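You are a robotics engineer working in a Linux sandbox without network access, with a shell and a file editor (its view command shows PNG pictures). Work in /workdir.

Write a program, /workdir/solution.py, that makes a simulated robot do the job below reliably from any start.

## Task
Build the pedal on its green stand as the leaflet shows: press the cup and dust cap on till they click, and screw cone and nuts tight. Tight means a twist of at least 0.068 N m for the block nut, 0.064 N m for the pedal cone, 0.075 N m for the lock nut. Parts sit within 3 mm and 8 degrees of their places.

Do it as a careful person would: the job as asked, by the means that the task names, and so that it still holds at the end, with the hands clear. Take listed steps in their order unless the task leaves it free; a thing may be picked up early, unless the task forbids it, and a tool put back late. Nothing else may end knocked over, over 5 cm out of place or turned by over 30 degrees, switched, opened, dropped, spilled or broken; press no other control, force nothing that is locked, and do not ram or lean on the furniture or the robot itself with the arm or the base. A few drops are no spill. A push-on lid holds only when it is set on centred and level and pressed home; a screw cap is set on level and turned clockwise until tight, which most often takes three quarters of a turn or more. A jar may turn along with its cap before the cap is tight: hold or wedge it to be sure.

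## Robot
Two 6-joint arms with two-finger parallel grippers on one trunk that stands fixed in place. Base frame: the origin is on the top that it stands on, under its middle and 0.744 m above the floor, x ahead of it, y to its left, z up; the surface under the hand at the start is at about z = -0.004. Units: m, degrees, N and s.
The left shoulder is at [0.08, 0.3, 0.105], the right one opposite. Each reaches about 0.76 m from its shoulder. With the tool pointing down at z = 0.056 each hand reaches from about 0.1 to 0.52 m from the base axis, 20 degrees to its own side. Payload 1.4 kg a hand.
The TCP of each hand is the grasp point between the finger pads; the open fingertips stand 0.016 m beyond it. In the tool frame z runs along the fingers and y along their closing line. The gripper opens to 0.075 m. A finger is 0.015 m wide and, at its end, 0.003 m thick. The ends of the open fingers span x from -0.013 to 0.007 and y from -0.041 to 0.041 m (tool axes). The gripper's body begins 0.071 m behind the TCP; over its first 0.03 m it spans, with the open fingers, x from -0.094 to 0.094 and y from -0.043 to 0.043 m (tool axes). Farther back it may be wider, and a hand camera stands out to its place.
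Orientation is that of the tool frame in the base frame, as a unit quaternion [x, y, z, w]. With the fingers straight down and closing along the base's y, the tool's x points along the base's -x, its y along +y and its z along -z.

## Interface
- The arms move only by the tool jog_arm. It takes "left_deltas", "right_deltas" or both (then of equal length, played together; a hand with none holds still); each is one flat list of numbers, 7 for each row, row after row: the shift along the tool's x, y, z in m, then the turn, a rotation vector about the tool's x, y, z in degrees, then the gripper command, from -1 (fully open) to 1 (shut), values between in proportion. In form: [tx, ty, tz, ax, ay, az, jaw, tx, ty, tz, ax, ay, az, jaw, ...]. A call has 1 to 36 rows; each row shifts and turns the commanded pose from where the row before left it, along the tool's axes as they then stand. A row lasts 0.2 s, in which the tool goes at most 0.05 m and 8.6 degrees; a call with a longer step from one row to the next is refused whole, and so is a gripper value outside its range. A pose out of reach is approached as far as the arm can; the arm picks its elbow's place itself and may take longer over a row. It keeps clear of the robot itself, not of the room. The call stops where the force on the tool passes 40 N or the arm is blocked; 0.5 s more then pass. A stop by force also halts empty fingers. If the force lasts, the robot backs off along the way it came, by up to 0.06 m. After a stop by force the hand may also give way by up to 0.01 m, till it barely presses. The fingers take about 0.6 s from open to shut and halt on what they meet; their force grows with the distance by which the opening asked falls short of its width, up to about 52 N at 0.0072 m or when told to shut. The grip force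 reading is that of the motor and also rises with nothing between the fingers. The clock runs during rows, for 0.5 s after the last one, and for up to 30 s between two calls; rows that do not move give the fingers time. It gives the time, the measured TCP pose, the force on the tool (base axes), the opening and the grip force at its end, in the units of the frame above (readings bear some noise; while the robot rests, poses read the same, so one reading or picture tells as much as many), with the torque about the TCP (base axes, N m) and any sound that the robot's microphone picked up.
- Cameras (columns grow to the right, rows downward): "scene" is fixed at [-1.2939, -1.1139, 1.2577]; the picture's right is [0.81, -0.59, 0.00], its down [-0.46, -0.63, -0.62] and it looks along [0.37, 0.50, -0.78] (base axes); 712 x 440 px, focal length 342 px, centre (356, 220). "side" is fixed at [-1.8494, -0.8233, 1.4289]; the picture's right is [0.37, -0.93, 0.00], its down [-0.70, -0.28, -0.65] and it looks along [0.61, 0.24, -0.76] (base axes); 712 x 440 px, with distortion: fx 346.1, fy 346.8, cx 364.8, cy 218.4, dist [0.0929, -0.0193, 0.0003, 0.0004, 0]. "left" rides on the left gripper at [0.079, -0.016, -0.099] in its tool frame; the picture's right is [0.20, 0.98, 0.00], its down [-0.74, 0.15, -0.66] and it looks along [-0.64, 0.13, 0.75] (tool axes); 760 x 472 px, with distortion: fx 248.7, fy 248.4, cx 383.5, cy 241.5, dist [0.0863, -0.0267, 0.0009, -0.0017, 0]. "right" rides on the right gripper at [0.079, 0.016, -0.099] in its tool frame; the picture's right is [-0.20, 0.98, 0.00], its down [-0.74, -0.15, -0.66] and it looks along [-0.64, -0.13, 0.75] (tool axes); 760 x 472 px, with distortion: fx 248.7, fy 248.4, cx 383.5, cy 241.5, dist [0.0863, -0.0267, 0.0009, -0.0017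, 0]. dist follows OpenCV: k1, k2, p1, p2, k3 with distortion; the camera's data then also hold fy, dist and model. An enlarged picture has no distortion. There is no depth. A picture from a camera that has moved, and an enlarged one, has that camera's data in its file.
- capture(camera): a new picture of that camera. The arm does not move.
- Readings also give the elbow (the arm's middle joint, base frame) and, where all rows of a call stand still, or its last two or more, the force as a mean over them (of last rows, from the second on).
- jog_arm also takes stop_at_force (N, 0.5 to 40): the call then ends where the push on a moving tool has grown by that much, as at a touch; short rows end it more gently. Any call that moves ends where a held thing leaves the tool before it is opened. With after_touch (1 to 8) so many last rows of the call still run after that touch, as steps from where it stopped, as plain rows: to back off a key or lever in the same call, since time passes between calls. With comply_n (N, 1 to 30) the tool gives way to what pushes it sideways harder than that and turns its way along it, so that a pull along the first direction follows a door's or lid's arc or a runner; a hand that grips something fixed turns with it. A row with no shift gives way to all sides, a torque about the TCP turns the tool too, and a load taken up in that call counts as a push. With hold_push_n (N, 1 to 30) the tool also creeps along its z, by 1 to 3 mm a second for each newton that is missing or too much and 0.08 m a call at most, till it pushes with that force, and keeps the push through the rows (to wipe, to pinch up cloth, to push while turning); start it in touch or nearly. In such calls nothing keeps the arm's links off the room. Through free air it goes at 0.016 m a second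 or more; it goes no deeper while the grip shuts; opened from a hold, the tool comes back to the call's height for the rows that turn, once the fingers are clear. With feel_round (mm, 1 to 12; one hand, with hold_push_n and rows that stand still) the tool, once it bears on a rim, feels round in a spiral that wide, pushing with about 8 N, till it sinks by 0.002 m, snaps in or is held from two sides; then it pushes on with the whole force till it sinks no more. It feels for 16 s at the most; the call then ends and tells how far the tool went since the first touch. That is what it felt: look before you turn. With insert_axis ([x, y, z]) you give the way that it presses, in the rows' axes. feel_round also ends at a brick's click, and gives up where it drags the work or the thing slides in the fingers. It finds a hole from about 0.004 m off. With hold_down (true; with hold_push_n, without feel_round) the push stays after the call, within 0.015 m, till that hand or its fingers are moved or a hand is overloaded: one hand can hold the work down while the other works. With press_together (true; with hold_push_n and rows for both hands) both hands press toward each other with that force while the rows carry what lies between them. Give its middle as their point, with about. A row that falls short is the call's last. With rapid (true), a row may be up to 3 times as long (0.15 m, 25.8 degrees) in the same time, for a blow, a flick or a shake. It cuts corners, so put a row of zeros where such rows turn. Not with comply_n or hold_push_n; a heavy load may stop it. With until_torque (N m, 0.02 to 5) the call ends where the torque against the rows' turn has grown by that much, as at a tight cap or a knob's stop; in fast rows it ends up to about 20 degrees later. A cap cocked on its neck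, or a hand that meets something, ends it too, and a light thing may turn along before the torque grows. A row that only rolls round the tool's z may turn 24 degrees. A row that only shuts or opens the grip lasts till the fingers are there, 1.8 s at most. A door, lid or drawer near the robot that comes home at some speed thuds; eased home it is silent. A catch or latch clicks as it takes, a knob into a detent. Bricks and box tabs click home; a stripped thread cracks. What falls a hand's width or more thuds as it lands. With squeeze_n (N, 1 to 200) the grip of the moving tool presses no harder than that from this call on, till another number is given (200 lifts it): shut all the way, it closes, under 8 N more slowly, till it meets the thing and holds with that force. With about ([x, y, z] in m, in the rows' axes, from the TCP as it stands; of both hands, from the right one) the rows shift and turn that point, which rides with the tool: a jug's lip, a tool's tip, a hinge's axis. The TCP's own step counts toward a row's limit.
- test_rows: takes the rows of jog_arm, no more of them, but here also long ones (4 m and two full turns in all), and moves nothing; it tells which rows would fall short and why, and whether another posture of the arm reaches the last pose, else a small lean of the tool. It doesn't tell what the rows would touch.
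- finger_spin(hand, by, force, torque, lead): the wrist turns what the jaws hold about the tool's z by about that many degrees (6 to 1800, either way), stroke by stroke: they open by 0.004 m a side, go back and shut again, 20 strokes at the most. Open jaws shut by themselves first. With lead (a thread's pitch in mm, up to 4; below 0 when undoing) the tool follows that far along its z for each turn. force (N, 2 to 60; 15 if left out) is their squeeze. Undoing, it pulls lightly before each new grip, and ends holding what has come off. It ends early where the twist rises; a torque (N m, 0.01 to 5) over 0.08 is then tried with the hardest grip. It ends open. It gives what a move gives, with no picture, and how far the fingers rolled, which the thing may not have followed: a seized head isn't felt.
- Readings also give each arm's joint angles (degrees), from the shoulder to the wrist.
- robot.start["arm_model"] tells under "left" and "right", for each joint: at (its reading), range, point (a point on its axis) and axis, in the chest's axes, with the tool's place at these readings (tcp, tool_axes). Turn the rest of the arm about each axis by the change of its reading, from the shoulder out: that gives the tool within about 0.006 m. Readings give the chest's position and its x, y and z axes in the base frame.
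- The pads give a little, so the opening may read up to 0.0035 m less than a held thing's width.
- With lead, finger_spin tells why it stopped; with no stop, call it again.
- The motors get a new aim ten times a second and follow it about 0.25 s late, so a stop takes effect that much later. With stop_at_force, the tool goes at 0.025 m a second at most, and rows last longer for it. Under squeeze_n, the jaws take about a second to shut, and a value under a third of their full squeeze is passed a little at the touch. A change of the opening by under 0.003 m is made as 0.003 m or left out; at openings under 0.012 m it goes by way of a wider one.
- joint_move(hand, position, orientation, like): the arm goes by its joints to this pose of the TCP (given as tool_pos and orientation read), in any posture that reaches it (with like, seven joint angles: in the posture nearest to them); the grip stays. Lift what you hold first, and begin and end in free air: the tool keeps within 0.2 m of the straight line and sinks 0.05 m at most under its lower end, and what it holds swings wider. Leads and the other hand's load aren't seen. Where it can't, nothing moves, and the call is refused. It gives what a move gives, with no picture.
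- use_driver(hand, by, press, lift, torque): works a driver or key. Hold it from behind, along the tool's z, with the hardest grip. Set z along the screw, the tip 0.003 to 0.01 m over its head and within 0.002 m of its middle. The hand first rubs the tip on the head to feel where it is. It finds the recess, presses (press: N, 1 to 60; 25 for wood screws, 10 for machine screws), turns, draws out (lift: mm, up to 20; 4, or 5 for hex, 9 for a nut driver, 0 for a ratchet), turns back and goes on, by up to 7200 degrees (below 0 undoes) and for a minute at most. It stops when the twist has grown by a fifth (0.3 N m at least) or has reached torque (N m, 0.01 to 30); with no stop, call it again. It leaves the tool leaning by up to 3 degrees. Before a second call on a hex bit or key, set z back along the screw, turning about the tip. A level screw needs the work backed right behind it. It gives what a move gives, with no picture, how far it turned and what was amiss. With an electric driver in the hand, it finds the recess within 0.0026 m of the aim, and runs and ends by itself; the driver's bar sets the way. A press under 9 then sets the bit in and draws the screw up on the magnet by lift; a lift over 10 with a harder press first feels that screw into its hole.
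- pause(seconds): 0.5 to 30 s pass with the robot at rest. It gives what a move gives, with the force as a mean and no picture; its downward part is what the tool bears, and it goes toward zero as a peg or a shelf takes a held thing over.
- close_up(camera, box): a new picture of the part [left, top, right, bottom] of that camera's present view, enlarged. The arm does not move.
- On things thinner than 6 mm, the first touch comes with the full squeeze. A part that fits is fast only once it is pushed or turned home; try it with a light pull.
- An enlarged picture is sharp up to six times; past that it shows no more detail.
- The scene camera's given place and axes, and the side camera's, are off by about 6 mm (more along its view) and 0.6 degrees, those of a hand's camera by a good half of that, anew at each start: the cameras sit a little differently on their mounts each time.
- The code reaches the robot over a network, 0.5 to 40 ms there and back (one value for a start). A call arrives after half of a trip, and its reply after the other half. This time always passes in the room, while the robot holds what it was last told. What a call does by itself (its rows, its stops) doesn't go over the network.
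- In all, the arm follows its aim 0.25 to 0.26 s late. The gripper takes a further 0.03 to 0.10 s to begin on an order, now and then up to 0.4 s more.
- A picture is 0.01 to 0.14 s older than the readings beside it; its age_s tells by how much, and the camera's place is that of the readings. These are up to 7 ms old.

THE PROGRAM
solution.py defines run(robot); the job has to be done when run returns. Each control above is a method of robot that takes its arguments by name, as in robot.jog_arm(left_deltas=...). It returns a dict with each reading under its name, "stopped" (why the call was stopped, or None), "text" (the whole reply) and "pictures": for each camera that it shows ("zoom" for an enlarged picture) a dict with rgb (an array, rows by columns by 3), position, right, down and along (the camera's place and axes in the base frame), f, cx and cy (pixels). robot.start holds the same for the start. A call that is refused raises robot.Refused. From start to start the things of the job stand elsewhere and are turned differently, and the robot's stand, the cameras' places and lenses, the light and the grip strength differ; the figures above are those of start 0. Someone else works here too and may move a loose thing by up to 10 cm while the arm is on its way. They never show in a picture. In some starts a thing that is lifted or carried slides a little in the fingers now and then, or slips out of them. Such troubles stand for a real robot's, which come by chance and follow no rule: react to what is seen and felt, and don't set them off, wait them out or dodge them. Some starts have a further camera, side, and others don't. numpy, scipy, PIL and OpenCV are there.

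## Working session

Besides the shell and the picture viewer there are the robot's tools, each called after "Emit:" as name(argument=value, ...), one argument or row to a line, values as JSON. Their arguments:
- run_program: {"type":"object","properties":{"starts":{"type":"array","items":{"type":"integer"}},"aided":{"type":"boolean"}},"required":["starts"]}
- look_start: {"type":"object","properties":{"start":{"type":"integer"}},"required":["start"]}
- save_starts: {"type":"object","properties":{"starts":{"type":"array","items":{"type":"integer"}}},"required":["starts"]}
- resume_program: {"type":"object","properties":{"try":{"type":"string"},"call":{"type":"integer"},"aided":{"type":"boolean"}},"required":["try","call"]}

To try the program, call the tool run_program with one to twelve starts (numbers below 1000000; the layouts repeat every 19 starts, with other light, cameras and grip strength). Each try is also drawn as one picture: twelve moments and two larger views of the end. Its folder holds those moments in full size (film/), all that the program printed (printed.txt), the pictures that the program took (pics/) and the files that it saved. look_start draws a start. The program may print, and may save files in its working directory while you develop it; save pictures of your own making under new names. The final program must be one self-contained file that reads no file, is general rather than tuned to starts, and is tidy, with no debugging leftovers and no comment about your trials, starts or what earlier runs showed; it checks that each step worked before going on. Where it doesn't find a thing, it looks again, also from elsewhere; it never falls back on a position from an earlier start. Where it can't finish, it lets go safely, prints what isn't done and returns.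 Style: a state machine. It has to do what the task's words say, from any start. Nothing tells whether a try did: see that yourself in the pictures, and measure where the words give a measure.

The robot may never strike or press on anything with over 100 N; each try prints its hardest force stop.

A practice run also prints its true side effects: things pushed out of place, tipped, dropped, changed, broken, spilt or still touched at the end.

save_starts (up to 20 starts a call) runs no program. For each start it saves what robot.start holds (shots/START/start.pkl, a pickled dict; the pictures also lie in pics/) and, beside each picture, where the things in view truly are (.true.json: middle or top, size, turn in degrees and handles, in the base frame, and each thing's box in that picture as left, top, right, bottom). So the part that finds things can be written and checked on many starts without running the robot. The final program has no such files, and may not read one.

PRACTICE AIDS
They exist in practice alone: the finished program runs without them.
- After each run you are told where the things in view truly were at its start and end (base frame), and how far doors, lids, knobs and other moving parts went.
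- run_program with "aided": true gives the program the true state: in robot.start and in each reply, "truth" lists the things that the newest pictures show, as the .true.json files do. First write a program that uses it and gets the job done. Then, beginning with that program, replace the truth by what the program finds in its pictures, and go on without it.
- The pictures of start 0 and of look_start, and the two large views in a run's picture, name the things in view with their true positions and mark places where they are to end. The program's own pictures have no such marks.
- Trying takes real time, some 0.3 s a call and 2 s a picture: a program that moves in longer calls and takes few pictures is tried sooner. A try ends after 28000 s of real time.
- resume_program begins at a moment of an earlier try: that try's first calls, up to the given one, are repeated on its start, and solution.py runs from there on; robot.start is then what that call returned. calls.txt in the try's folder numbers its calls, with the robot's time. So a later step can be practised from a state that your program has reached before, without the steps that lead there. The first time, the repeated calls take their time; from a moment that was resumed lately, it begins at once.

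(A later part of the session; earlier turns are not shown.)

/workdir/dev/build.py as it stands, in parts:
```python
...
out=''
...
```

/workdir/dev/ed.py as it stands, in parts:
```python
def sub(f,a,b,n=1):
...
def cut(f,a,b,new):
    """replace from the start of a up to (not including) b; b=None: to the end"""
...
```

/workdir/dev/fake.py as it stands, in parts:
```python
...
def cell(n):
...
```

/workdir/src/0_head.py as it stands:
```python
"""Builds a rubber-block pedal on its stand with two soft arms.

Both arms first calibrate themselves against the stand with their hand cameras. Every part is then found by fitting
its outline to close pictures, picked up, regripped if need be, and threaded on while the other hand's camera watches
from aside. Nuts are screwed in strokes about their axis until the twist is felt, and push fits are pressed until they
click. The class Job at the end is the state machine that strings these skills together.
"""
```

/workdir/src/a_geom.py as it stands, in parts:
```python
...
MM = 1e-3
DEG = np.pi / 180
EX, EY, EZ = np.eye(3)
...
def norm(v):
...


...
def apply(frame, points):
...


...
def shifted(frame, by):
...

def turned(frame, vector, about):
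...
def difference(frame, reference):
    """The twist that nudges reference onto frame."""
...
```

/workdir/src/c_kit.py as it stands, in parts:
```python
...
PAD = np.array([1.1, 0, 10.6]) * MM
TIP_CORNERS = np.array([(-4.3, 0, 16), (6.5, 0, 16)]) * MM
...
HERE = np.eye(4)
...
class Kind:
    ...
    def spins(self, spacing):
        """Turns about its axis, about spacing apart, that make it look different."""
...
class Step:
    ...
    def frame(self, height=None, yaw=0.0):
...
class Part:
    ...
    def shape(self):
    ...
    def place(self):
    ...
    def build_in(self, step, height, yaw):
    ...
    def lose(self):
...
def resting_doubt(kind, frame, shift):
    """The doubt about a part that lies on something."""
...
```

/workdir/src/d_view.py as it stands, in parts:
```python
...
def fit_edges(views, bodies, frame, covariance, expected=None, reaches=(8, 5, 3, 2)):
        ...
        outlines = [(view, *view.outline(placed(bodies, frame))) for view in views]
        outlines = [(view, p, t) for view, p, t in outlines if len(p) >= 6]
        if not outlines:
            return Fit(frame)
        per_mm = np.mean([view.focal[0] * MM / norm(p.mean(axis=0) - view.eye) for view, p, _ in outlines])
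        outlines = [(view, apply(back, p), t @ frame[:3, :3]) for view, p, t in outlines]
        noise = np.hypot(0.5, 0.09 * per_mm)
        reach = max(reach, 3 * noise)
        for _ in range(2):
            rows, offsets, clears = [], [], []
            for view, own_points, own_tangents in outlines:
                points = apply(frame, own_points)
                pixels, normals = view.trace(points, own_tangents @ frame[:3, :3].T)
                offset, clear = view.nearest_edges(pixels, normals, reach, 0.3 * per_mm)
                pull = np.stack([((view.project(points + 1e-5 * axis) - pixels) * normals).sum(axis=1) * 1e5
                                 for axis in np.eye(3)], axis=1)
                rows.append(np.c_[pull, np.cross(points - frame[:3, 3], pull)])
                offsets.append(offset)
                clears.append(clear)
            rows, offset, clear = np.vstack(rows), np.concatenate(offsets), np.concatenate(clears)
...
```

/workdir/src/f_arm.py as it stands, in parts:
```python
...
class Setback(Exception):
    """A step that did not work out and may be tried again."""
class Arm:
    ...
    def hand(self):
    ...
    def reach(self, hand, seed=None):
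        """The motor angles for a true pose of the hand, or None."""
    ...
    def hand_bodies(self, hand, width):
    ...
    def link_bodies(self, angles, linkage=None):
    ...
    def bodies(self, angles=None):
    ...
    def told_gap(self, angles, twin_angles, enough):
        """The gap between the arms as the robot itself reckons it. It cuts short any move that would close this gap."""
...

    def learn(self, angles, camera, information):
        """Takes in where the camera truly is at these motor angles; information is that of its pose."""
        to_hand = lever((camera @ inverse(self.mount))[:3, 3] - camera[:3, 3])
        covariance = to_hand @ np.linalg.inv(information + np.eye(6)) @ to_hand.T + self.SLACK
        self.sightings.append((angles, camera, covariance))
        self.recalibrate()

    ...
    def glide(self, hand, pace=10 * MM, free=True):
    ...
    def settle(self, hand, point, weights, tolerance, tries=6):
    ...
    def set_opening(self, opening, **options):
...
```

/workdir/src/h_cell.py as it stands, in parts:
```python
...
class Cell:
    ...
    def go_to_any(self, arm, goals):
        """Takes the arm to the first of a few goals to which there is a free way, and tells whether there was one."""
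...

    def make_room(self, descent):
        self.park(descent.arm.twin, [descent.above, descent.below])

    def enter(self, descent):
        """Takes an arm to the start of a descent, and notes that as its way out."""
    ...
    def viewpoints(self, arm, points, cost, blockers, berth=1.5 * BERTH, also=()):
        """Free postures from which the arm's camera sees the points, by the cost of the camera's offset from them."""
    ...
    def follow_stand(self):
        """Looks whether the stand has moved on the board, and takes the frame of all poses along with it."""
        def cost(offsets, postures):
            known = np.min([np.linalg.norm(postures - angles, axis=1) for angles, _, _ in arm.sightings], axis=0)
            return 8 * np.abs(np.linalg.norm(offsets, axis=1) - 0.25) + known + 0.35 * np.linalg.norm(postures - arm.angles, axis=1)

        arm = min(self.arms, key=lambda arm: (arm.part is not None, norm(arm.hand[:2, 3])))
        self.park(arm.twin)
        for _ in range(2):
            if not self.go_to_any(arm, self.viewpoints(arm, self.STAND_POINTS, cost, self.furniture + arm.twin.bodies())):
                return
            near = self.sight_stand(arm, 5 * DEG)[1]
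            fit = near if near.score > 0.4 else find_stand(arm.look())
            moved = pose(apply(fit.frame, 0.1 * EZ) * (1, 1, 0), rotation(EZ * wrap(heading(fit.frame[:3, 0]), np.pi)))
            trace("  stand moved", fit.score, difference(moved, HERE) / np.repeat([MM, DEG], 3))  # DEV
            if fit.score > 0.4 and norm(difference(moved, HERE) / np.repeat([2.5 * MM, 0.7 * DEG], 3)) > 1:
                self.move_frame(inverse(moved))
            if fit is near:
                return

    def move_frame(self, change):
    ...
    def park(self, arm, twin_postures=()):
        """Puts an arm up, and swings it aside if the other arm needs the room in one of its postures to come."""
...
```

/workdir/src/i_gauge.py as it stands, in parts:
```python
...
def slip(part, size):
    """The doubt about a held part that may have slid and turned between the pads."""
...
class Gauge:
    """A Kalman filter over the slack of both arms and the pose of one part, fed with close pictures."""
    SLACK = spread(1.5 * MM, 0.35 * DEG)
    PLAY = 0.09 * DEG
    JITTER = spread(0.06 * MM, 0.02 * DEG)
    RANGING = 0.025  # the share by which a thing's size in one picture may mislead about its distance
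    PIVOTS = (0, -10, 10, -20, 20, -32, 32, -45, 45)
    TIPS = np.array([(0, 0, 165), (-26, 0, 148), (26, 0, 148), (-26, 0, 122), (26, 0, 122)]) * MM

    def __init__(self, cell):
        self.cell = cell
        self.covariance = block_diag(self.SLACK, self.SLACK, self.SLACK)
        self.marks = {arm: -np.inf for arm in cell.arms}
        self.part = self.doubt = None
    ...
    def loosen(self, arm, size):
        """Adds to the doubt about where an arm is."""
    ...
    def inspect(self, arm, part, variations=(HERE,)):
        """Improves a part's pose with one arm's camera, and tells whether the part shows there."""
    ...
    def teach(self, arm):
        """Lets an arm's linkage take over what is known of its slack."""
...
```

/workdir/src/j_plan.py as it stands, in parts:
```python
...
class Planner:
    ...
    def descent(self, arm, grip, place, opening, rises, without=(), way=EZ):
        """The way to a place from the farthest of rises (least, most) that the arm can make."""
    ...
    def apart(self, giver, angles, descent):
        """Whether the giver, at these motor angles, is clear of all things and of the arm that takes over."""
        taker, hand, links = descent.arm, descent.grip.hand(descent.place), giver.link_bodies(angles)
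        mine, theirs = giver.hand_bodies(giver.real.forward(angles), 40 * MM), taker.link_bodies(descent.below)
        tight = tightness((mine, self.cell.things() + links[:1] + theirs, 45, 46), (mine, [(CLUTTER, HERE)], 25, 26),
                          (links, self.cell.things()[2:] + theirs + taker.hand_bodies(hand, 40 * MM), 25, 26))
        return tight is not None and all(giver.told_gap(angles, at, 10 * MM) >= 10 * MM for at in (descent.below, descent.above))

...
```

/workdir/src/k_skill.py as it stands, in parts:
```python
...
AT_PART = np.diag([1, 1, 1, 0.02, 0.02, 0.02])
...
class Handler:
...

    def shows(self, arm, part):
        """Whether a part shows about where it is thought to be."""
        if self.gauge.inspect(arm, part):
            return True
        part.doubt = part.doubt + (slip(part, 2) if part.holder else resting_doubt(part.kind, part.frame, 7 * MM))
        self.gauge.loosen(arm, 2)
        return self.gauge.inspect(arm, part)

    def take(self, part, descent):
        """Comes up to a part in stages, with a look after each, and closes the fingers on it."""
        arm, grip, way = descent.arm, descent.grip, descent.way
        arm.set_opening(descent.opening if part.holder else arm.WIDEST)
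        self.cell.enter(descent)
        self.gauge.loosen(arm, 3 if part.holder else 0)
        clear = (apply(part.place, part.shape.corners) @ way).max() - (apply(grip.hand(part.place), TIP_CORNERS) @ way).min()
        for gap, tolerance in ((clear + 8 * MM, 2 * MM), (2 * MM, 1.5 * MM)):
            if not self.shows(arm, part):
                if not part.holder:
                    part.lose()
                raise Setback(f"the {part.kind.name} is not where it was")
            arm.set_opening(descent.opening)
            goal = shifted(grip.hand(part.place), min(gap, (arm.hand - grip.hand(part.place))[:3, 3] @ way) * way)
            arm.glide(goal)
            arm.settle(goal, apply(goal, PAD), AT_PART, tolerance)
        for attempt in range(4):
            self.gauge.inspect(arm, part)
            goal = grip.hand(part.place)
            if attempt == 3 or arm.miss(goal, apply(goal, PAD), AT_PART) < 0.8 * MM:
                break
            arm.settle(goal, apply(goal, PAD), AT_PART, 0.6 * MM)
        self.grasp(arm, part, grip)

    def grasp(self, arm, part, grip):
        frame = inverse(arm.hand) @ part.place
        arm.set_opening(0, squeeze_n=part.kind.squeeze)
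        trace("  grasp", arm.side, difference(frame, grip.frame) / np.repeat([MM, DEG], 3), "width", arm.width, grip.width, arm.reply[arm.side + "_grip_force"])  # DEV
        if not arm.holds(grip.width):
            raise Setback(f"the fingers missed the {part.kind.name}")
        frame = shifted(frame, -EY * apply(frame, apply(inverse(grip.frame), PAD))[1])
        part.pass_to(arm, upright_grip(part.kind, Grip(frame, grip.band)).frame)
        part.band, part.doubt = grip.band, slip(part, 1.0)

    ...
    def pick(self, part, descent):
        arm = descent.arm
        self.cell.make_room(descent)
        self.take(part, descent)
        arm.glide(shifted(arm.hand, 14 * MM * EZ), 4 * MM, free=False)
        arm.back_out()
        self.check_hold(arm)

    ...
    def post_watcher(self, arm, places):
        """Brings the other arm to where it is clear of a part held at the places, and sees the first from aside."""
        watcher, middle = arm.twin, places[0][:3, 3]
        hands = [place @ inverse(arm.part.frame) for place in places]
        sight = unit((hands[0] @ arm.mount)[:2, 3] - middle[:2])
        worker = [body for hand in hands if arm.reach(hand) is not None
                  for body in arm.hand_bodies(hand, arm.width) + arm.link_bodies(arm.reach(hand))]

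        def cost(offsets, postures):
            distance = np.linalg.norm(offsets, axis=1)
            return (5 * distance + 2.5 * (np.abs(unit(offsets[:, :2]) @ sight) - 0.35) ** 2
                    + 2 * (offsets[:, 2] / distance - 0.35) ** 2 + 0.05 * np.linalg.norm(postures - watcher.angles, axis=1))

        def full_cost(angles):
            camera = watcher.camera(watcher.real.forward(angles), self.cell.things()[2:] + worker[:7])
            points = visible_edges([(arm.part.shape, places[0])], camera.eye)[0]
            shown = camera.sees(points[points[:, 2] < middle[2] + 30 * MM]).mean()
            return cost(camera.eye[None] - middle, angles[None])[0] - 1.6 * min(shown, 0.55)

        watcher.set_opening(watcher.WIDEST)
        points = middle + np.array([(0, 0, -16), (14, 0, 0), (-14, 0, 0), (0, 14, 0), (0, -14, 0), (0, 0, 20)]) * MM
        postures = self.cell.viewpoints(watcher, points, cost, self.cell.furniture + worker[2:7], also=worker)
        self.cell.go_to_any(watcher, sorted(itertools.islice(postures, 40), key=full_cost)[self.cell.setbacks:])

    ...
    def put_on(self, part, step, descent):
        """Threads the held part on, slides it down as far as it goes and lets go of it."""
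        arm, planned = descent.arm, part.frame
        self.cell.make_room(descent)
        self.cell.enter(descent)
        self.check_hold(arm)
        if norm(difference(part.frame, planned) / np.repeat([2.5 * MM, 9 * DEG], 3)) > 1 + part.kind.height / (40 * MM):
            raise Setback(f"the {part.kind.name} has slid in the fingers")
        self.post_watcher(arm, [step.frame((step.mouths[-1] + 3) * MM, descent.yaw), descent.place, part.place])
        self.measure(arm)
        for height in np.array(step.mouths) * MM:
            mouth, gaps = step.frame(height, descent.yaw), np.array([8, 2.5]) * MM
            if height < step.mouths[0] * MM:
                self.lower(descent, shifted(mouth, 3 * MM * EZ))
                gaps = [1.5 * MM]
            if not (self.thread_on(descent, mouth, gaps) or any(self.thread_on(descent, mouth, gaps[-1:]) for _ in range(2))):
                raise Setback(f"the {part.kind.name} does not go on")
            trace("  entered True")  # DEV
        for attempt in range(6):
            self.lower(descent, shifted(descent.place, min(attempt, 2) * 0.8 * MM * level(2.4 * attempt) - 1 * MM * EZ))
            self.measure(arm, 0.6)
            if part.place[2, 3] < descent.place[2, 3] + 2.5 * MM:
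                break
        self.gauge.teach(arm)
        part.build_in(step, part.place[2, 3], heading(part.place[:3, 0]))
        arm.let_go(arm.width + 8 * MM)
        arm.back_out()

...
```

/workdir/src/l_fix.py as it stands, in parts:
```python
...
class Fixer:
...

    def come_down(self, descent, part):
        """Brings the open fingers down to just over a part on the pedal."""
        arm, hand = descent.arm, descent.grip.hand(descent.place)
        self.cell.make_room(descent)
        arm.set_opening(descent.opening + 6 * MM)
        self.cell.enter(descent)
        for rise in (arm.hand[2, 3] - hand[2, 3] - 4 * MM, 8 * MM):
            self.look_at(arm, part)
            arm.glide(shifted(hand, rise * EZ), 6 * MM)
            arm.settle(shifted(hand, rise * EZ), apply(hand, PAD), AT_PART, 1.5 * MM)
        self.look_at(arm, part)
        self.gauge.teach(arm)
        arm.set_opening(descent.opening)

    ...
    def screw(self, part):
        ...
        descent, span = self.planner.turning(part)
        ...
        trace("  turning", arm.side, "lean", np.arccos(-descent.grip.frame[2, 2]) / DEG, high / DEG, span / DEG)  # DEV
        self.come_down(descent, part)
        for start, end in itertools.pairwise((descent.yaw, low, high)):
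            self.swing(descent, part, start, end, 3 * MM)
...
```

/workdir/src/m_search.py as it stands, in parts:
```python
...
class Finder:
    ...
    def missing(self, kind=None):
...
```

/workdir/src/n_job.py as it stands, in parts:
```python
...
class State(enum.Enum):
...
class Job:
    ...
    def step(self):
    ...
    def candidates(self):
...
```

```bash
cd /workdir && cat src/m_search.py src/n_job.py; cat dev/short.py; cat go st
```

```text
from l_fix import *


# ---------------------------------------------------------------- looking for parts

def silhouette(view, shape, frame):
    mask = np.zeros(view.size[::-1], np.uint8)
    cv2.fillConvexPoly(mask, cv2.convexHull(np.round(view.project(apply(frame, shape.corners))).astype(np.int32)), 1)
    return mask


@dataclass
class Verdict:
    """What a thing may be, and how it then lies."""
    sureness: float
    kind: Kind
    frame: np.ndarray


def likeliest(verdicts):
    """The verdicts that come close to the surest one, which is put first."""
    verdicts = sorted(verdicts, key=lambda verdict: -verdict.sureness)
    return [verdict for verdict in verdicts if verdict.sureness > verdicts[0].sureness - 0.22]


class Finder:
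    """Looks for parts: on their pegs, and wherever something shows that is not the wood of board and table."""
    AREA = np.array([0.48, 0.32])
    SPOTS = np.array(list(itertools.product(np.arange(-0.44, 0.45, 0.04), np.arange(-0.28, 0.29, 0.04), [0.01])))
    RANGE = 0.34
    GROUND = (BOARD, TABLE, PEG)

    def __init__(self, cell):
        self.cell = cell
        self.woods = {arm: {} for arm in cell.arms}

    def missing(self, kind=None):
        return [part for part in self.cell.parts if part.frame is None and kind in (None, part.kind)]

    def refit(self, view, kind, frames):
        reach = 10 * MM * view.focal[0] / norm(frames[0][:3, 3] - view.eye)
        return best_fit(view, [(kind.shape, HERE)], frames, reach, lambda frame: resting_doubt(kind, frame, 4 * MM))

    def accept(self, rivals):
        """Takes note of a thing, after more looks at it from low down if the verdicts on it are close."""
        for _ in range(3):
            skew = 0.12 * level(self.cell.random.uniform(0, 2 * np.pi)) - 0.06 * EZ
            arm = len(rivals) > 1 and self.visit(rivals[0].frame[:3, 3] * (1, 1, 0), skew)
            if arm:
                view = self.cell.look(arm, apply(rivals[0].frame, rivals[0].kind.shape.corners), self.GROUND, border=20)
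                rivals = likeliest(Verdict(each.sureness + self.refit(view, each.kind, [each.frame]).merit, each.kind, each.frame)
                                 for each in rivals)
                trace("  again", view.n, [(r.kind.name, r.frame[2, 2].round(1).item(), round(r.sureness, 2)) for r in rivals])  # DEV
        for part in self.missing(rivals[0].kind)[:1]:
            part.frame, part.doubt = rivals[0].frame, resting_doubt(part.kind, rivals[0].frame, 4 * MM)
            trace("  FOUND", part.kind.name, apply(part.frame, part.shape.middle) / MM, part.frame[:3, 2].round(2))  # DEV

    def inward(self, points):
        """How far inside the board's rim the points lie."""
        return (BOARD_HALF - np.abs(apply(inverse(self.cell.board), points)[..., :2])).min(axis=-1)

    def patches(self, arm, view, oddness):
        """The patches of a picture that are unlike the wood, each with whether all of it shows."""
        grid = np.stack(np.meshgrid(*(np.arange(1.5, size, 4) for size in view.size)), axis=-1)
        ground = on_level(view, grid.reshape(-1, 2), 1 * MM)
        free = (np.abs(ground[:, :2]) < self.AREA).all(axis=1) & ~hidden(ground, view.eye, view.blockers, 3.5 * MM)
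        tone, inward = cv2.GaussianBlur(view.tone, (0, 0), 0.8), self.inward(ground)
        for name, zone in (("board", inward > 10 * MM), ("table", inward < -20 * MM)):
            samples = view.sample(tone, grid).reshape(-1, 3)[zone & free]
            if len(samples) > 600:
                mean, covariance = np.median(samples, axis=0), np.diag([0.12, 0.04, 0.02]) ** 2
                for _ in range(3):
                    misfit = (np.linalg.solve(covariance, (samples - mean).T).T * (samples - mean)).sum(axis=1)
                    usual = samples[misfit <= max(10, np.percentile(misfit, 20))]
                    mean, covariance = usual.mean(axis=0), np.cov(usual.T) + np.diag([0.08, 0.02, 0.01]) ** 2
                self.woods[arm][name] = mean, np.linalg.cholesky(np.linalg.inv(covariance))
        mask = free = cv2.resize(free.reshape(grid.shape[:2]).astype(np.uint8), view.size, interpolation=cv2.INTER_NEAREST)
        for mean, whitening in self.woods[arm].values():
            mask = mask & (np.linalg.norm((tone - mean) @ whitening, axis=2) > oddness)
        for operation, size in ((cv2.MORPH_CLOSE, 7), (cv2.MORPH_OPEN, 7)):
            mask = cv2.morphologyEx(mask, operation, cv2.getStructuringElement(cv2.MORPH_ELLIPSE, (size, size)))
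        count, labels = cv2.connectedComponents(mask)
        inner = cv2.erode(free, np.ones((5, 5), np.uint8), borderValue=0)
        return [(labels == k, inner[labels == k].mean() > 0.97) for k in range(1, count)]

    def laid(self, view, pixel, kind, tilt):
        """The frames of a part that shows at the pixel and lies at that tilt on the board or on the table."""
        attitudes, frames = kind.attitudes(tilt, 12 * DEG), []
        for floor, side in ((0, 1), (TABLE_LEVEL, -1)):
            spot = on_level(view, pixel, floor + apply(attitudes[0], kind.shape.middle)[2])[0]
            if side * self.inward(spot) > -10 * MM or side < 0 and not frames:
                frames += [shifted(attitude, (*spot[:2], floor)) for attitude in attitudes]
        return frames

    def fit_resting(self, view, spot, kind, tilt):
        """The best fit of a part at that tilt that covers the spot in the picture."""
        bodies, pixel, scale = [(kind.shape, HERE)], view.project(spot)[0], view.focal[0] / norm(spot - view.eye)
        if kind is BARREL:  # it mirrors the wood, so that only one of its ends may stand out
            places = [place for frame in self.laid(view, pixel, kind, tilt)
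                      for place in view.slide(placed(bodies, frame), kind.shape.radius * scale, 4)]
            pixel = pixel + max(places, key=lambda place: place[0], default=(0, 0))[1]
        return best_fit(view, bodies, self.laid(view, pixel, kind, tilt), 10 * MM * scale,
                        lambda frame: resting_doubt(kind, frame, 10 * MM))

    def identify(self, arm, wide, patch, view, spot):
        """The likeliest verdicts on a patch of the wide picture, by the enlarged view of it."""
        verdicts, brightest = [], max(mean[0] for mean, _ in self.woods[arm].values())
        size = np.sqrt(patch.sum() / np.pi) * apply(inverse(wide.frame), spot)[2] / wide.focal[0]
        for kind in dict.fromkeys(part.kind for part in self.cell.parts if not part.step):
            for tilt in kind.rests if size < 2 * kind.shape.radius else ():
                fit = self.fit_resting(view, spot, kind, tilt)
                cover, core = silhouette(wide, kind.shape, fit.frame), silhouette(view, kind.shape, fit.frame)
                core = view.tone[cv2.erode(core, np.ones((7, 7), np.uint8)) > 0, 0]
                if fit.merit > 0.33 and cover.any() and len(core):
                    explained = cv2.dilate(cover, np.ones((7, 7), np.uint8))[patch].mean()
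                    filled = 0.6 if kind is BARREL else patch[cover > 0].mean()
                    dark = np.percentile(core, 75) < brightest - 0.45
                    sure = (fit.merit + 0.6 * explained + 0.3 * filled - 0.3 * (kind is not CONE and dark != (kind is BLOCK))
                            - 0.1 * (not self.missing(kind)) - 0.06 * (tilt % 180 != 0))
                    verdicts.append(Verdict(sure, kind, fit.frame))
                    fit.told = "%s%d %.2f (m%.2f e%.2f f%.2f d%.2f)" % (kind.name, tilt, sure, fit.merit, explained, filled, np.percentile(core, 75) - brightest); self.told.append((sure, fit.told))  # DEV
        return likeliest(verdicts)

    def on_pegs(self, arm, wide):
        """The likeliest verdicts on each missing part that shows on its peg."""
        for step in STEPS:
            kind, frame = step.kind, self.cell.peg(step)
            corners = apply(frame, kind.shape.corners)
            if self.missing(kind) and (step.peg[2] or kind is BARREL) and norm(frame[:3, 3] - wide.eye) < self.RANGE \
                    and wide.sees(corners + MM * EZ, 10).mean() > 0.85:
                view = self.cell.look(arm, corners, self.GROUND, border=16)
                fits = [self.refit(view, kind, [frame @ way_up @ spin for spin in kind.spins(10 * DEG)])
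                        for way_up in (HERE, turned_over(kind))[:2 - kind.reversible]]
                rivals = likeliest(Verdict(fit.merit, kind, fit.frame) for fit in fits)
                trace("  peg", view.n, kind.name, [round(fit.merit, 2) for fit in fits], (fits[0].frame[:3, 3] - frame[:3, 3]) / MM)  # DEV
                if rivals[0].sureness > 0.42:
                    wide.blockers.append((kind.shape, rivals[0].frame))
                    yield rivals

    def scan(self, arm, oddness, certainty):
        """Examines all that is near the camera. Tells which spots it has seen, and where else something may be."""
        wide = self.cell.look(arm, without=self.GROUND)
        leads, things = [], list(self.on_pegs(arm, wide))
        for patch, whole in self.patches(arm, wide, oddness):
            ground = on_level(wide, np.argwhere(patch)[:, ::-1], 8 * MM)
            spot, known = ground.mean(axis=0), [(rivals[0].kind.shape, rivals[0].frame) for rivals in things]
            if norm(np.ptp(ground, axis=0)) > 0.22 or hidden(spot[None], wide.eye, known, 3 * MM).any():
                continue
            if not whole or norm(spot - wide.eye) > self.RANGE + 0.04:
                leads += [spot] * bool(whole)
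                continue
            view = self.cell.look(arm, ground, self.GROUND, border=45)
            self.told = []  # DEV
            rivals = self.identify(arm, wide, patch, view, spot)
            trace("  patch", view.n, (spot / MM).round(), [t for _, t in sorted(self.told)[:-3:-1]])  # DEV
            if rivals and rivals[0].sureness > certainty:
                things.append(rivals)
        seen = np.linalg.norm(self.SPOTS - wide.eye, axis=1) < self.RANGE
        for offset in np.array([(28, 0, 0), (-28, 0, 0), (0, 28, 0), (0, -28, 0), (0, 0, 50)]) * MM:
            seen &= arm.camera().sees(self.SPOTS + offset)
        for rivals in things:
            if any(self.missing(verdict.kind) for verdict in rivals):
                self.accept(rivals)
        return seen & wide.sees(self.SPOTS), leads

    def visit(self, spot, skew):
        """Brings a camera above the spot, and toward skew from it. Gives the arm, or None if none can see the spot."""
        for arm in sorted(self.cell.arms, key=lambda arm: abs(norm(arm.foot - spot) - 0.3)):
            def cost(offsets, postures):
                return 9 * np.linalg.norm(offsets - skew - 0.21 * EZ, axis=1) + 0.2 * np.linalg.norm(postures - arm.angles, axis=1)

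            goals = self.cell.viewpoints(arm, spot + np.array([(-20, -20, 0), (20, 20, 0), (0, 0, 30)]) * MM, cost,
                                         [(STAND, HERE), *self.cell.furniture])
            goals = [goal for goal in itertools.islice(goals, 3) if norm(arm.camera(arm.real.forward(goal)).eye - spot) < self.RANGE]
            if goals:
                self.cell.park(arm.twin)
                arm.set_opening(arm.WIDEST)
                if self.cell.go_to_any(arm, goals):
                    return arm
        return None

    def search(self, hints):
        """Scans the table, from the hints outward and more keenly each round, until no part is missing."""
        for oddness, certainty in ((4.3, 1.3), (3.6, 1.22), (3.0, 1.12)):
            unseen, leads = np.ones(len(self.SPOTS), bool), list(hints)
            if oddness < 4 and (self.missing(CUP) or self.missing(CAP)):  # the one may have been taken for the other
                for part in self.cell.parts:
                    if part.kind in (CUP, CAP) and part.frame is not None and not part.step:
                        part.lose()
            while self.missing() and unseen.any():
                remoteness = np.linalg.norm(self.SPOTS[:, None, :2] - np.array(leads)[:, :2], axis=2).min(axis=1)
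                index = np.argmin(np.where(unseen, remoteness + 0.2 * np.linalg.norm(self.SPOTS * (1, 2, 0), axis=1), np.inf))
                arm = self.visit(self.SPOTS[index], 0.07 * level(self.cell.random.uniform(0, 2 * np.pi)))
                unseen &= np.linalg.norm(self.SPOTS - self.SPOTS[index], axis=1) > 0.045
                trace("  visit", self.SPOTS[index], arm and arm.side, unseen.sum())  # DEV
                if arm:
                    seen, found = self.scan(arm, oddness, certainty)
                    unseen, leads = unseen & ~seen, leads + found
from m_search import *


# ---------------------------------------------------------------- the state machine

class State(enum.Enum):
    SET_UP = enum.auto()
    DECIDE = enum.auto()
    FIND = enum.auto()
    PICK = enum.auto()
    PUT_ON = enum.auto()
    REGRIP = enum.auto()
    CHECK = enum.auto()
    FIX = enum.auto()
    NEXT_STEP = enum.auto()
    RECOVER = enum.auto()
    FINISH = enum.auto()
    DONE = enum.auto()


class Job:
    """Works through the leaflet. Each state is the method of its name, which gives the next state or raises a Setback."""
    PATIENCE = 10  # setbacks in one step
    MOST_GRIPS = 9  # of one part

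    def __init__(self, robot):
        self.troubles = Setback, robot.Refused
        self.cell = Cell(robot)
        self.planner, gauge = Planner(self.cell), Gauge(self.cell)
        self.handler, self.fixer = Handler(self.cell, gauge), Fixer(self.cell, gauge, self.planner)
        self.finder = Finder(self.cell)
        self.steps = list(STEPS)
        self.part = None
        self.calibrated = False
        self.grips = self.reseatings = 0

    def run(self):
        state = State.SET_UP
        state = getattr(self, "first", state)  # DEV
        while state is not State.DONE:
            try:
                watch(self, state)  # DEV
                state = getattr(self, state.name.lower())()
            except self.troubles as trouble:
                watch(self, state, trouble)  # DEV
                print(f"{state.name}: {trouble}")
                self.cell.setbacks += 1
                state = State.RECOVER if self.cell.setbacks < self.PATIENCE else State.FINISH

    @property
    def step(self):
        return self.steps[0]

    def set_up(self):
        self.cell.raise_arms()
        self.cell.find_board()
        for arm in self.cell.arms:
            self.cell.calibrate(arm)
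            self.cell.park(arm)
        self.calibrated, self.cell.setbacks = True, 0
        return State.DECIDE

    def candidates(self):
        return [part for part in self.cell.parts
                if part.kind is self.step.kind and part.step in (None, self.step) and part.frame is not None]

    def decide(self):
        self.part = next((part for part in self.candidates() if part.holder or part.step), None)
        if self.part:
            return State.PUT_ON if self.part.holder else State.CHECK
        return State.PICK if self.candidates() else State.FIND

    def find(self):
        for part in self.finder.missing():
            if part.kind is self.step.kind and part.last_seen is not None \
                    and norm(part.last_seen[:2] - self.step.frame()[:2, 3]) < 12 * MM:
                part.build_in(self.step, min(part.last_seen[2], self.step.mouths[0] * MM), 0)
                if self.handler.locate_built(part):
                    return State.DECIDE
                part.lose()
        self.finder.search([self.cell.peg(step)[:3, 3] if part.last_seen is None else part.last_seen
                            for step, part in zip(STEPS, self.cell.parts) if part.frame is None])
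        if not self.candidates():
            self.cell.setbacks += 2
            raise Setback(f"the {self.step.kind.name} is nowhere to be seen")
        return State.PICK

    def pick(self):
        parts = [self.part] if self.part else self.candidates()
        self.part, descent = self.planner.fetching(parts, self.planner.building(parts[0], self.step))
        if descent is None:
            raise Setback(f"no arm can take the {self.step.kind.name}")
        self.grips += 1
        self.handler.pick(self.part, descent)
        return State.PUT_ON

    def put_on(self):
        descent = self.planner.delivering(self.part, self.step)
        if descent is None:
            return State.REGRIP if self.grips < self.MOST_GRIPS else State.FINISH
        self.cell.hush()
        self.handler.put_on(self.part, self.step, descent)
        return State.CHECK

    def regrip(self):
        part, arm, held = self.part, self.part.holder, grip_of(self.part)
        building = self.planner.building(part, self.step)
        meeting = self.planner.handing(arm, part, held, building) if self.cell.setbacks % 4 < 3 else None
        self.grips += 1
        if meeting:
            self.handler.hand_over(part, *meeting)
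            return State.PUT_ON
        descent = self.planner.setting_down(arm, part, held, building) or self.planner.setting_down(arm, part, held)
        if descent is None:
            raise Setback(f"the {part.kind.name} cannot be regripped")
        self.handler.set_down(part, descent)
        return State.PICK

    def check(self):
        part = self.part
        if self.handler.locate_built(part):
            if not self.handler.sits_well(part) and self.reseatings < 2:
                self.reseatings += 1
                return State.PICK
        elif part.kind is not CAGE or self.cell.heard("thud"):  # the cup may well hide the cage
            part.lose()
            raise Setback(f"the {part.kind.name} is not on the pedal")
        return State.FIX if self.step.fixing else State.NEXT_STEP

    def fix(self):
        getattr(self.fixer, self.step.fixing)(self.part)
        self.cell.follow_stand()
        return State.NEXT_STEP

    def next_step(self):
        step = self.steps.pop(0)
        self.part.frame = step.frame(yaw=0 if step.kind is PLATE else heading(self.part.frame[:3, 0]))
        self.cell.setbacks = self.grips = self.reseatings = 0
        print(f"The {step.kind.name} is in place.")
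        return State.DECIDE if self.steps else State.FINISH

    def free(self, arm):
        """Takes stock of what an arm holds, opens it if that is nothing, and backs it out of any tight place."""
        arm.rest()
        if arm.part and not arm.holds(arm.part.band.width * MM):
            arm.part.lose()
        if not arm.part and arm.opening < arm.width + 2 * MM:
            arm.let_go(min(arm.width + 8 * MM, arm.WIDEST))
        arm.back_out()

    def recover(self):
        if not self.calibrated:
            return State.SET_UP
        for arm in sorted(self.cell.arms, key=lambda arm: arm.part is not None):
            self.free(arm)
        if self.cell.setbacks % 3 == 2:
            self.cell.follow_stand()
        return State.DECIDE

    def put_away(self, arm):
        descent = arm.part and self.planner.setting_down(arm, arm.part, grip_of(arm.part))
        if descent:
            self.handler.set_down(arm.part, descent)

    def finish(self):
        for action, arm in itertools.product((self.free, self.put_away, self.free, self.cell.park), self.cell.arms):
            try:
                action(arm)
            except self.troubles as trouble:
                print(f"FINISH: {trouble}")
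        print("Not done: " + ", ".join(step.kind.name for step in self.steps) if self.steps else "The pedal is built.")
        return State.DONE


def run(robot):
    Job(robot).run()
def watch(*a): pass  # DEV
def tweak(job,robot):
    job.steps=[s for s in STEPS if s.kind not in (CONE,LOCK_NUT)]
    object.__setattr__(STEPS[9],'seat',145)
    parity=int(abs(robot.start['left_tool_pos'][0])*1e4)%2
    screw,twist,press,check,nxt=Fixer.screw,Fixer.twist,Fixer.press,Job.check,Job.next_step
    N=[0]
    stroke=Fixer.stroke
    def stroke2(self,*a):
        N[0]+=1; t=stroke(self,*a)
        if N[0]>1: t[-1]=9
        return t
    def screw2(self,part):
        if N[0]: return
        try: screw(self,part)
        except Setback as e:
            if 'get tight' not in str(e): raise
    def press2(self,part):
        if part.kind is CAP:
            side=(parity+self.cell.setbacks)%2; note('cap press side' if side else 'cap press top')
            object.__setattr__(part.step,'hold',Band(26,ALL_ROUND,8,None) if side else Band(0,ALL_ROUND,27,None))
        press(self,part)
    def check2(self): return State.NEXT_STEP if self.part.kind is WASHER else check(self)
    def next2(self):
        keep=self.part.frame; r=nxt(self)
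        if self.part.kind is NUT: self.part.frame=keep
        return r
    Fixer.stroke,Fixer.screw,Fixer.press,Job.check,Job.next_step=stroke2,screw2,press2,check2,next2
    Job.PATIENCE=6cat: go: No such file or directory
cat: st: No such file or directory
```

```bash
cd /workdir/dev && cat go st rec.py ed.py; cat replay.py | head -80
```

```text
#!/bin/bash
# go SECONDS "N seed trouble" "N seed trouble": two stand-in runs
export OMP_NUM_THREADS=1 OPENBLAS_NUM_THREADS=1; cd /workdir/dev; T=$1; shift
for a in "$@"; do n=${a%% *}; timeout $T python3 sim.py $a > /tmp/s$n.txt 2>&1 & done; wait
for a in "$@"; do n=${a%% *}; ./st sim$n; tail -1 /tmp/s$n.txt | sed 's/np.float64//g' | cut -c1-500; done
#!/usr/bin/env python3
"""st RUN..: one line per step: states with their durations, setbacks, sounds"""
import sys,re,glob
for pat in sys.argv[1:]:
  for d in sorted(glob.glob('/workdir/runs/'+pat)):
    print('#',d.split('/')[-1]); out='';t0=None;seen=set();L=open(d+'/log.txt').read().split('\n');last=''
    for i,l in enumerate(L):
        m=re.match(r'\[(\d+) (\d+)s (\d+)w (\d+)c p(\d+)\] (.*)',l)
        if m:
            t=int(m[2]); w=m[6]; last=l.split(']')[0]+']'
            if t0 is not None: out+='%d'%(t-t0); t0=None
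            if w.startswith('== NEXT'): print(w[13:],out,last); out=''
            elif w.startswith('== DECIDE'): pass
            elif w.startswith('=='): out+=' '+w.split()[1].lower()[:5]; t0=t
            else: out+=' <%s p%s>'%(re.sub(r"SETBACK \w+ |Setback\(|\)$|'",'',w)[:75],m[5])
        elif l.startswith('  !!'): out+='!'+('snap' if 'snap' in l else 'thud' if 'thud' in l else 'left' if 'left the tool' in l else l[5:70])+' '
        elif l.startswith('SIM'): out+='{%s}'%l[4:22]
        elif re.match(r'[\w.]*(Error|error|Refused|StopIt)',l) and l not in seen: seen.add(l); print('\n'.join(x[:170] for x in L[i-7:i+1] if '^^' not in x))
    print(out[:600],last)
import pickle,time,os,traceback
np.set_printoptions(precision=2,suppress=True,linewidth=170)
JOB=[None]; COUNT=[0]
class Stop(BaseException): pass
def _wrap():
    look=Arm.look
    def logged(self,points=None,*a,**k):
        v=look(self,points,*a,**k); c=JOB[0].cell; v.n=self.robot.pics-1
        e=dict(n=v.n,side=self.side,frame=v.frame,hand=self.hand,width=self.width,angles=self.angles,clock=self.reply['clock'],pic=dict(f=v.focal[0],fy=v.focal[1],cx=v.centre[0]+.5,cy=v.centre[1]+.5,dist=v.dist),truth=self.robot.truth,call=self.robot.calls,arms=[(a.hand,a.width,a.mount,a.real.chain(a.angles)[1]) for a in c.arms],parts=[(p.kind.name,None if p.frame is None else p.place,bool(p.holder)) for p in c.parts])
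        with open('views.pkl','ab') as f: pickle.dump(e,f)
        return v
    Arm.look=logged
_wrap()
class Spy:
    def __init__(s,robot): s.r=robot; s.start=robot.start; s.Refused=robot.Refused; s.truth=robot.start.get('truth'); s.calls=s.pics=0; s.clock=0; s.t0=time.time()
    def __getattr__(s,n):
        def call(**k):
            if time.time()-s.t0>globals().get('WALL_LIMIT',9000) or s.clock>globals().get('SIM_LIMIT',1e9): raise Stop
            r=getattr(s.r,n)(**k); s.calls+=1; s.pics+=n in('capture','close_up'); s.clock=r.get('clock',s.clock)
            if r.get('pictures'): s.truth=r.get('truth')
            odd={k:v for k,v in r.items() if k in('heard','stopped') and v}
            if odd: trace('  !!',s.calls,n,odd)
            return r
        return call
def note(*a): r=JOB[0].cell.arms[0].robot; trace('[%d %.0fs %.0fw %.0fc p%d]'%(r.calls,r.clock,time.time()-r.t0,time.process_time(),r.pics),*a)
def watch(job,state,trouble=None):
    if trouble is not None:
        note('SETBACK',state.name,repr(trouble))
        if not isinstance(trouble,Setback): trace(traceback.format_exc())
    else:
        if state is State.DECIDE: checkpoint(job)
        note('==',state.name,job.steps[0].kind.name if job.steps else '')
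class _P(pickle.Pickler):
    def persistent_id(s,o):
        if isinstance(o,Spy): return 'robot'
        if isinstance(o,Step): return 'STEPS[%d]'%STEPS.index(o)
        if isinstance(o,Band): return repr(o)
        if isinstance(o,State): return 'State.'+o.name
        if isinstance(o,(Shape,Kind)):
            for k,v in globals().items():
                if v is o and k.isupper(): return k
        if isinstance(o,type) and globals().get(o.__name__) is o and o.__module__==Arm.__module__: return o.__name__
def checkpoint(job):
    c=job.cell; keep=c._hands,c.postures,job.planner.postures; c._hands={}; c.postures=job.planner.postures=None
    for a in c.arms: a.reply={k:v for k,v in a.reply.items() if k not in('pictures','truth')}; a.lens={**a.lens,'rgb':np.zeros((472,760,0))}
    with open('ck%d.pkl'%c.arms[0].robot.calls,'wb') as f: _P(f).dump(job)
    c._hands,c.postures,job.planner.postures=keep
def unpack(data,robot):
    import io
    class U(pickle.Unpickler):
        def persistent_load(s,k): return robot if k=='robot' else eval(k)
    job=U(io.BytesIO(data)).load(); r=np.random.default_rng(0)
    job.cell.postures=r.uniform(*Cell.POSTURE_RANGE,(12000,6))*DEG; job.planner.postures=r.uniform(*Planner.MEETING_RANGE,(15000,6))*DEG
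    return job
def tweak(job,robot): pass
def run(robot):
    import base64,zlib
    robot=Spy(robot)
    if 'CK' in globals(): job=unpack(zlib.decompress(base64.b64decode(CK)),robot); job.first=State.DECIDE; robot.calls=CKCALL
    else: job=Job(robot)
    JOB[0]=job; job.troubles=Exception; tweak(job,robot)
    try: job.run()
    except Stop: note('TIME UP'); print('dev limit at',job.steps[0].kind.name)
    note('END')
def sub(f,a,b,n=1):
    f='/workdir/'+(f if '/' in f else 'src/'+f+'.py'); s=open(f).read(); assert a in s,(f,a); open(f,'w').write(s.replace(a,b) if n==0 else s.replace(a,b,n))
def cut(f,a,b,new):
    """replace from the start of a up to (not including) b; b=None: to the end"""
    f='/workdir/'+(f if '/' in f else 'src/'+f+'.py'); s=open(f).read(); i=s.index(a); j=len(s) if b is None else s.index(b,i+1); open(f,'w').write(s[:i]+new+s[j:])
"""replay.py kindregex mode run..: the Gauge on the recorded pictures of PUT_ON, against the truth"""
from common import *
import re,io,i_gauge,a_geom
exec(open('rec.py').read().split('class _P')[1].join(['class _P','']).split('def tweak')[0])
def load(run):
    f=sorted(glob.glob(f'/workdir/runs/{run}/ck*.pkl'),key=lambda f:int(re.search(r'ck(\d+)',f)[1]))[0]
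    return unpack(open(f,'rb').read(),None)
def episodes(run,pat):
    out=[];cur=None
    for l in open(f'/workdir/runs/{run}/log.txt'):
        m=re.search(r'== (\w+) (.*)',l)
        if m:
            cur=[m[2],[],[]] if m[1]=='PUT_ON' and re.search(pat,m[2]) else None
            if cur: out.append(cur)
        m=re.match(r' +part +(\d+)',l)
        if m and cur: cur[2].append(int(m[1]))
        if cur and (l.startswith('  at') or l.startswith('  hold')): cur[1].append(cur[2]); cur[2]=[]
    return [(k,g) for k,g,_ in out if len(g)>2]
def replay(run,pat,verbose=False):
    job=load(run); c=job.cell; V={};S=None
    for e in views(run): S=next((t for t in e['truth'] or [] if t['name']=='pedal stand'),S); e['S']=S; V[e['n']]=e
    for kind,groups in episodes(run,pat):
        g=Gauge(c); first=V[groups[0][0]]; holder=c.arms[first['side']=='right']; errs=[]
        for p,(nm,F,h) in zip(c.parts,first['parts']):
            p.frame,p.holder,p.step,p.clarity=F,None,None,{}
            if h: part=p; p.holder=holder; p.frame=inverse(first['hand'])@F; p.doubt=slip(p,1.5)
            elif F is not None and F[2,3]>.05: p.step=STEPS[c.parts.index(p)]
        for a in c.arms: a.slack=np.zeros(6); a.part=part if a is holder else None
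        for i,grp in enumerate(groups[:16]):
            E={V[n]['side']:V[n] for n in grp}
            for a in c.arms:
                e=E.get(a.side)
                if e is None: continue
                a.travelled+=sweep(e['angles']-a.angles); a.angles=e['angles']; a.width=e['width']
                def look(points=None,e=e,a=a,**k): v=view(e); v.n=e['n']; v.frame=a.hand@a.mount; return v
                a.look=look
            if i==0: g.inspect(holder,part); continue
            part.doubt=part.doubt+slip(part,.4); seen=g.measure(part,[a for a in c.arms if a.side in E])
            e=E[holder.side]; S=e['S']; R=rotation(-EZ*S['yaw']*DEG); o=np.array([*S['centre'][:2],S['foot_top_z'][0]]); m=apply(part.place,part.shape.middle)
            T=[R@(np.array(t['centre'])-o) for x in E.values() for t in x['truth'] if kind.split()[-1] in t['name']]
            if T: errs.append(np.r_[(m-min(T,key=lambda t:norm(t-m)))/MM,len(seen)])
        errs=np.array(errs); yield kind,groups[0][0],errs
if __name__=='__main__':
    Gauge.RANGING=float(sys.argv[2].strip('v'))
    if 'v' in sys.argv[2]: i_gauge.trace=print
    for r in sys.argv[3:]:
        for kind,n,E in replay('019_start'+r,sys.argv[1]):
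            print(r,n,'xy',' '.join('%.1f%s'%(norm(e[:2]),'?'*int(2-e[3])) for e in E),'| z %.1f'%np.median(E[:,2]),flush=True)
```

```bash
cd /workdir/dev && cat > /tmp/e.py <<'EOF'
from ed import *
sub('i_gauge','RANGING = 0.025','RANGING = 0.012')
# watcher
sub('k_skill','''        worker = [body for hand in hands if arm.reach(hand) is not None
                  for body in arm.hand_bodies(hand, arm.width) + arm.link_bodies(arm.reach(hand))]
''','''        stations = [angles for angles in map(arm.reach, hands) if angles is not None]
        worker = [body for angles in stations for body in arm.bodies(angles)[:7]]
''')
sub('k_skill','''        postures = self.cell.viewpoints(watcher, points, cost, self.cell.furniture + worker[2:7], also=worker)
''','''        postures = (angles for angles in self.cell.viewpoints(watcher, points, cost, self.cell.furniture + worker[2:7], also=worker)
                    if watcher.allowed_beside(angles, stations))
''')
sub('f_arm','''    def learn(self''','''    def allowed_beside(self, angles, twin_postures):
        return all(self.told_gap(angles, twin_angles, 11 * MM) >= 11 * MM for twin_angles in twin_postures)

    def learn(self''')
sub('j_plan','all(giver.told_gap(angles, at, 10 * MM) >= 10 * MM for at in (descent.below, descent.above))','giver.allowed_beside(angles, (descent.below, descent.above))')
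# room for the swing
sub('h_cell','''    def make_room(self, descent):
        self.park(descent.arm.twin, [descent.above, descent.below])
''','''    def make_room(self, descent, swing=0.0):
        """Parks the other arm out of the way of a descent, and of a swing of the hand to either side at its end."""
        hands = [turned(descent.grip.hand(descent.place), EZ * side * swing, descent.place[:3, 3]) for side in (-1, 1)]
        ends = [descent.arm.reach(hand, descent.below) for hand in hands]
        self.park(descent.arm.twin, [descent.above, descent.below, *(angles for angles in ends if angles is not None)])
''')
sub('l_fix','''    def come_down(self, descent, part):''','''    def come_down(self, descent, part, swing=0.0):''')
sub('l_fix','''        self.cell.make_room(descent)
''','''        self.cell.make_room(descent, swing)
''')
sub('l_fix','''        self.come_down(descent, part)
        for start, end''','''        self.come_down(descent, part, span / 2)
        for start, end''')
# release only when on
sub('k_skill','''        self.gauge.teach(arm)
        part.build_in(''','''        off = part.place[:3, 3] - descent.place[:3, 3]
        if off[2] > max(4 * MM, (step.mouths[-1] * MM - descent.place[2, 3]) / 2) or norm(off[:2]) > 9 * MM:
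            raise Setback(f"the {part.kind.name} does not slide down")
        self.gauge.teach(arm)
        part.build_in(''')
# take
cut('k_skill','    def shows(self','    def grasp(','''    def shows(self, arm, part):
        """Whether a part shows about where it is thought to be."""
        if self.gauge.inspect(arm, part):
            return True
        part.doubt = part.doubt + (slip(part, 2) if part.holder else resting_doubt(part.kind, part.frame, 7 * MM))
        self.gauge.loosen(arm, 2)
        stands = not part.holder and abs(part.frame[2, 2]) > 0.95
        return self.gauge.inspect(arm, part, part.kind.spins(10 * DEG) if stands else [HERE])

    def keep_track(self, part, descent):
        """Makes sure that a part is still so near to its planned place that the descent to it holds good."""
        if not self.shows(descent.arm, part):
            if not (part.holder or part.step):
                part.lose()
            raise Setback(f"the {part.kind.name} is not where it was")
        moved = difference(descent.grip.hand(part.place), descent.grip.hand(descent.place))
        if not part.holder and norm(moved / np.repeat([15 * MM, 18 * DEG], 3)) > 1:
            raise Setback(f"the {part.kind.name} has moved")

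    def take(self, part, descent):
        """Comes up to a part in stages, with a look after each, and closes the fingers on it."""
        arm, grip, way = descent.arm, descent.grip, descent.way
        arm.set_opening(descent.opening if part.holder else arm.WIDEST)
        self.cell.enter(descent)
        self.gauge.loosen(arm, 3 if part.holder else 0)
        clear = (apply(part.place, part.shape.corners) @ way).max() - (apply(grip.hand(part.place), TIP_CORNERS) @ way).min()
        for gap, tolerance in ((clear + 8 * MM, 2 * MM), (2 * MM, 1.5 * MM)):
            self.keep_track(part, descent)
            arm.set_opening(descent.opening)
            goal = shifted(grip.hand(part.place), min(gap, (arm.hand - grip.hand(part.place))[:3, 3] @ way) * way)
            arm.glide(goal)
            arm.settle(goal, apply(goal, PAD), AT_PART, tolerance)
        for attempt in range(4):
            self.gauge.inspect(arm, part)
            goal = grip.hand(part.place)
            miss = arm.miss(goal, apply(goal, PAD), AT_PART)
            if attempt == 3 or miss < 0.8 * MM:
                break
            arm.settle(goal, apply(goal, PAD), AT_PART, 0.6 * MM)
        if miss > 5 * MM:
            raise Setback(f"the fingers do not get to the {part.kind.name}")
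        self.grasp(arm, part, grip)

''')
# decide
sub('n_job','return State.PICK if self.candidates() else State.FIND','return State.FIND if self.finder.missing(self.step.kind) else State.PICK')
sub('n_job','''        if not self.candidates():
            self.cell.setbacks += 2''','''        if self.finder.missing(self.step.kind):
            self.cell.setbacks += 2''')
# follow the stand
sub('h_cell','''        for _ in range(2):
            if not self.go_to_any(arm, self.viewpoints(arm, self.STAND_POINTS, cost, self.furniture + arm.twin.bodies())):
                return
''','''        for attempt in range(3):
            postures = self.viewpoints(arm, self.STAND_POINTS, cost, self.furniture + arm.twin.bodies())
            if not self.go_to_any(arm, itertools.islice(postures, attempt, None)):
                return
''')
sub('h_cell','''            if fit is near:
                return
''','''            elif fit is near:
                return
''')
EOF
PYTHONPATH=. python3 /tmp/e.py && cd .. && python3 dev/build.py rec && cat dev/t8.py | head -60
```

```text
"""finder on the stored surveys of run 009: wide views + whatever close-up was taken from the same posture"""
from common import *
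import fake,m_search
m_search.trace=print
for s in map(int,sys.argv[1:]):
    V=views(f'009_start{s}'); c=fake.cell(s); T=[(p.kind,apply(p.frame,p.shape.middle),p.frame[2,2]) for p in c.parts]
    for p in c.parts: p.frame=None
    F=Finder(c)
    for e in V:
        if e['tag']!='survey' or e['pic']['f']>270: continue
        arm=c.arms[e['side']=='right']; w=view(e); w.blockers+=[(STAND,HERE)]+c.furniture
        same=[x for x in V if norm(x['frame'][:3,3]-e['frame'][:3,3])<.002 and x['pic']['f']>270]
        for patch,whole in F.patches(arm,w,4.3):
            g=on_level(w,np.argwhere(patch)[:,::-1],8*MM); spot=g.mean(0)
            if not whole or norm(np.ptp(g,axis=0))>.22 or norm(spot-w.eye)>.38: continue
            near=min(T,key=lambda t:norm(w.project(t[1])-w.project(spot))); true=near[0].name[:7]+'%d'%(np.arccos(np.clip(near[2],-1,1))/DEG) if norm(w.project(near[1])-w.project(spot))<(45 if near[0] is BARREL else 16) else '-'
            Z=[x for x in same if Camera({**x['pic'],'rgb':w.rgb},x['frame']).sees(g,15).all()]
            if not Z: print(s,e['n'],true,'no zoom'); continue
            x=max(Z,key=lambda x:x['pic']['f']); v=view(x); v.blockers+=[(STAND,HERE)]+c.furniture; F.told=[]
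            sure,kind,frame=F.identify(arm,w,patch,v,spot); R=sorted(F.told)[::-1]
            if true!='-' or sure>.9: print(s,x['n'],'f%d'%x['pic']['f'],true,'|',R[0][1] if R else '',R[1][1].split('(')[0] if len(R)>1 else '')
```

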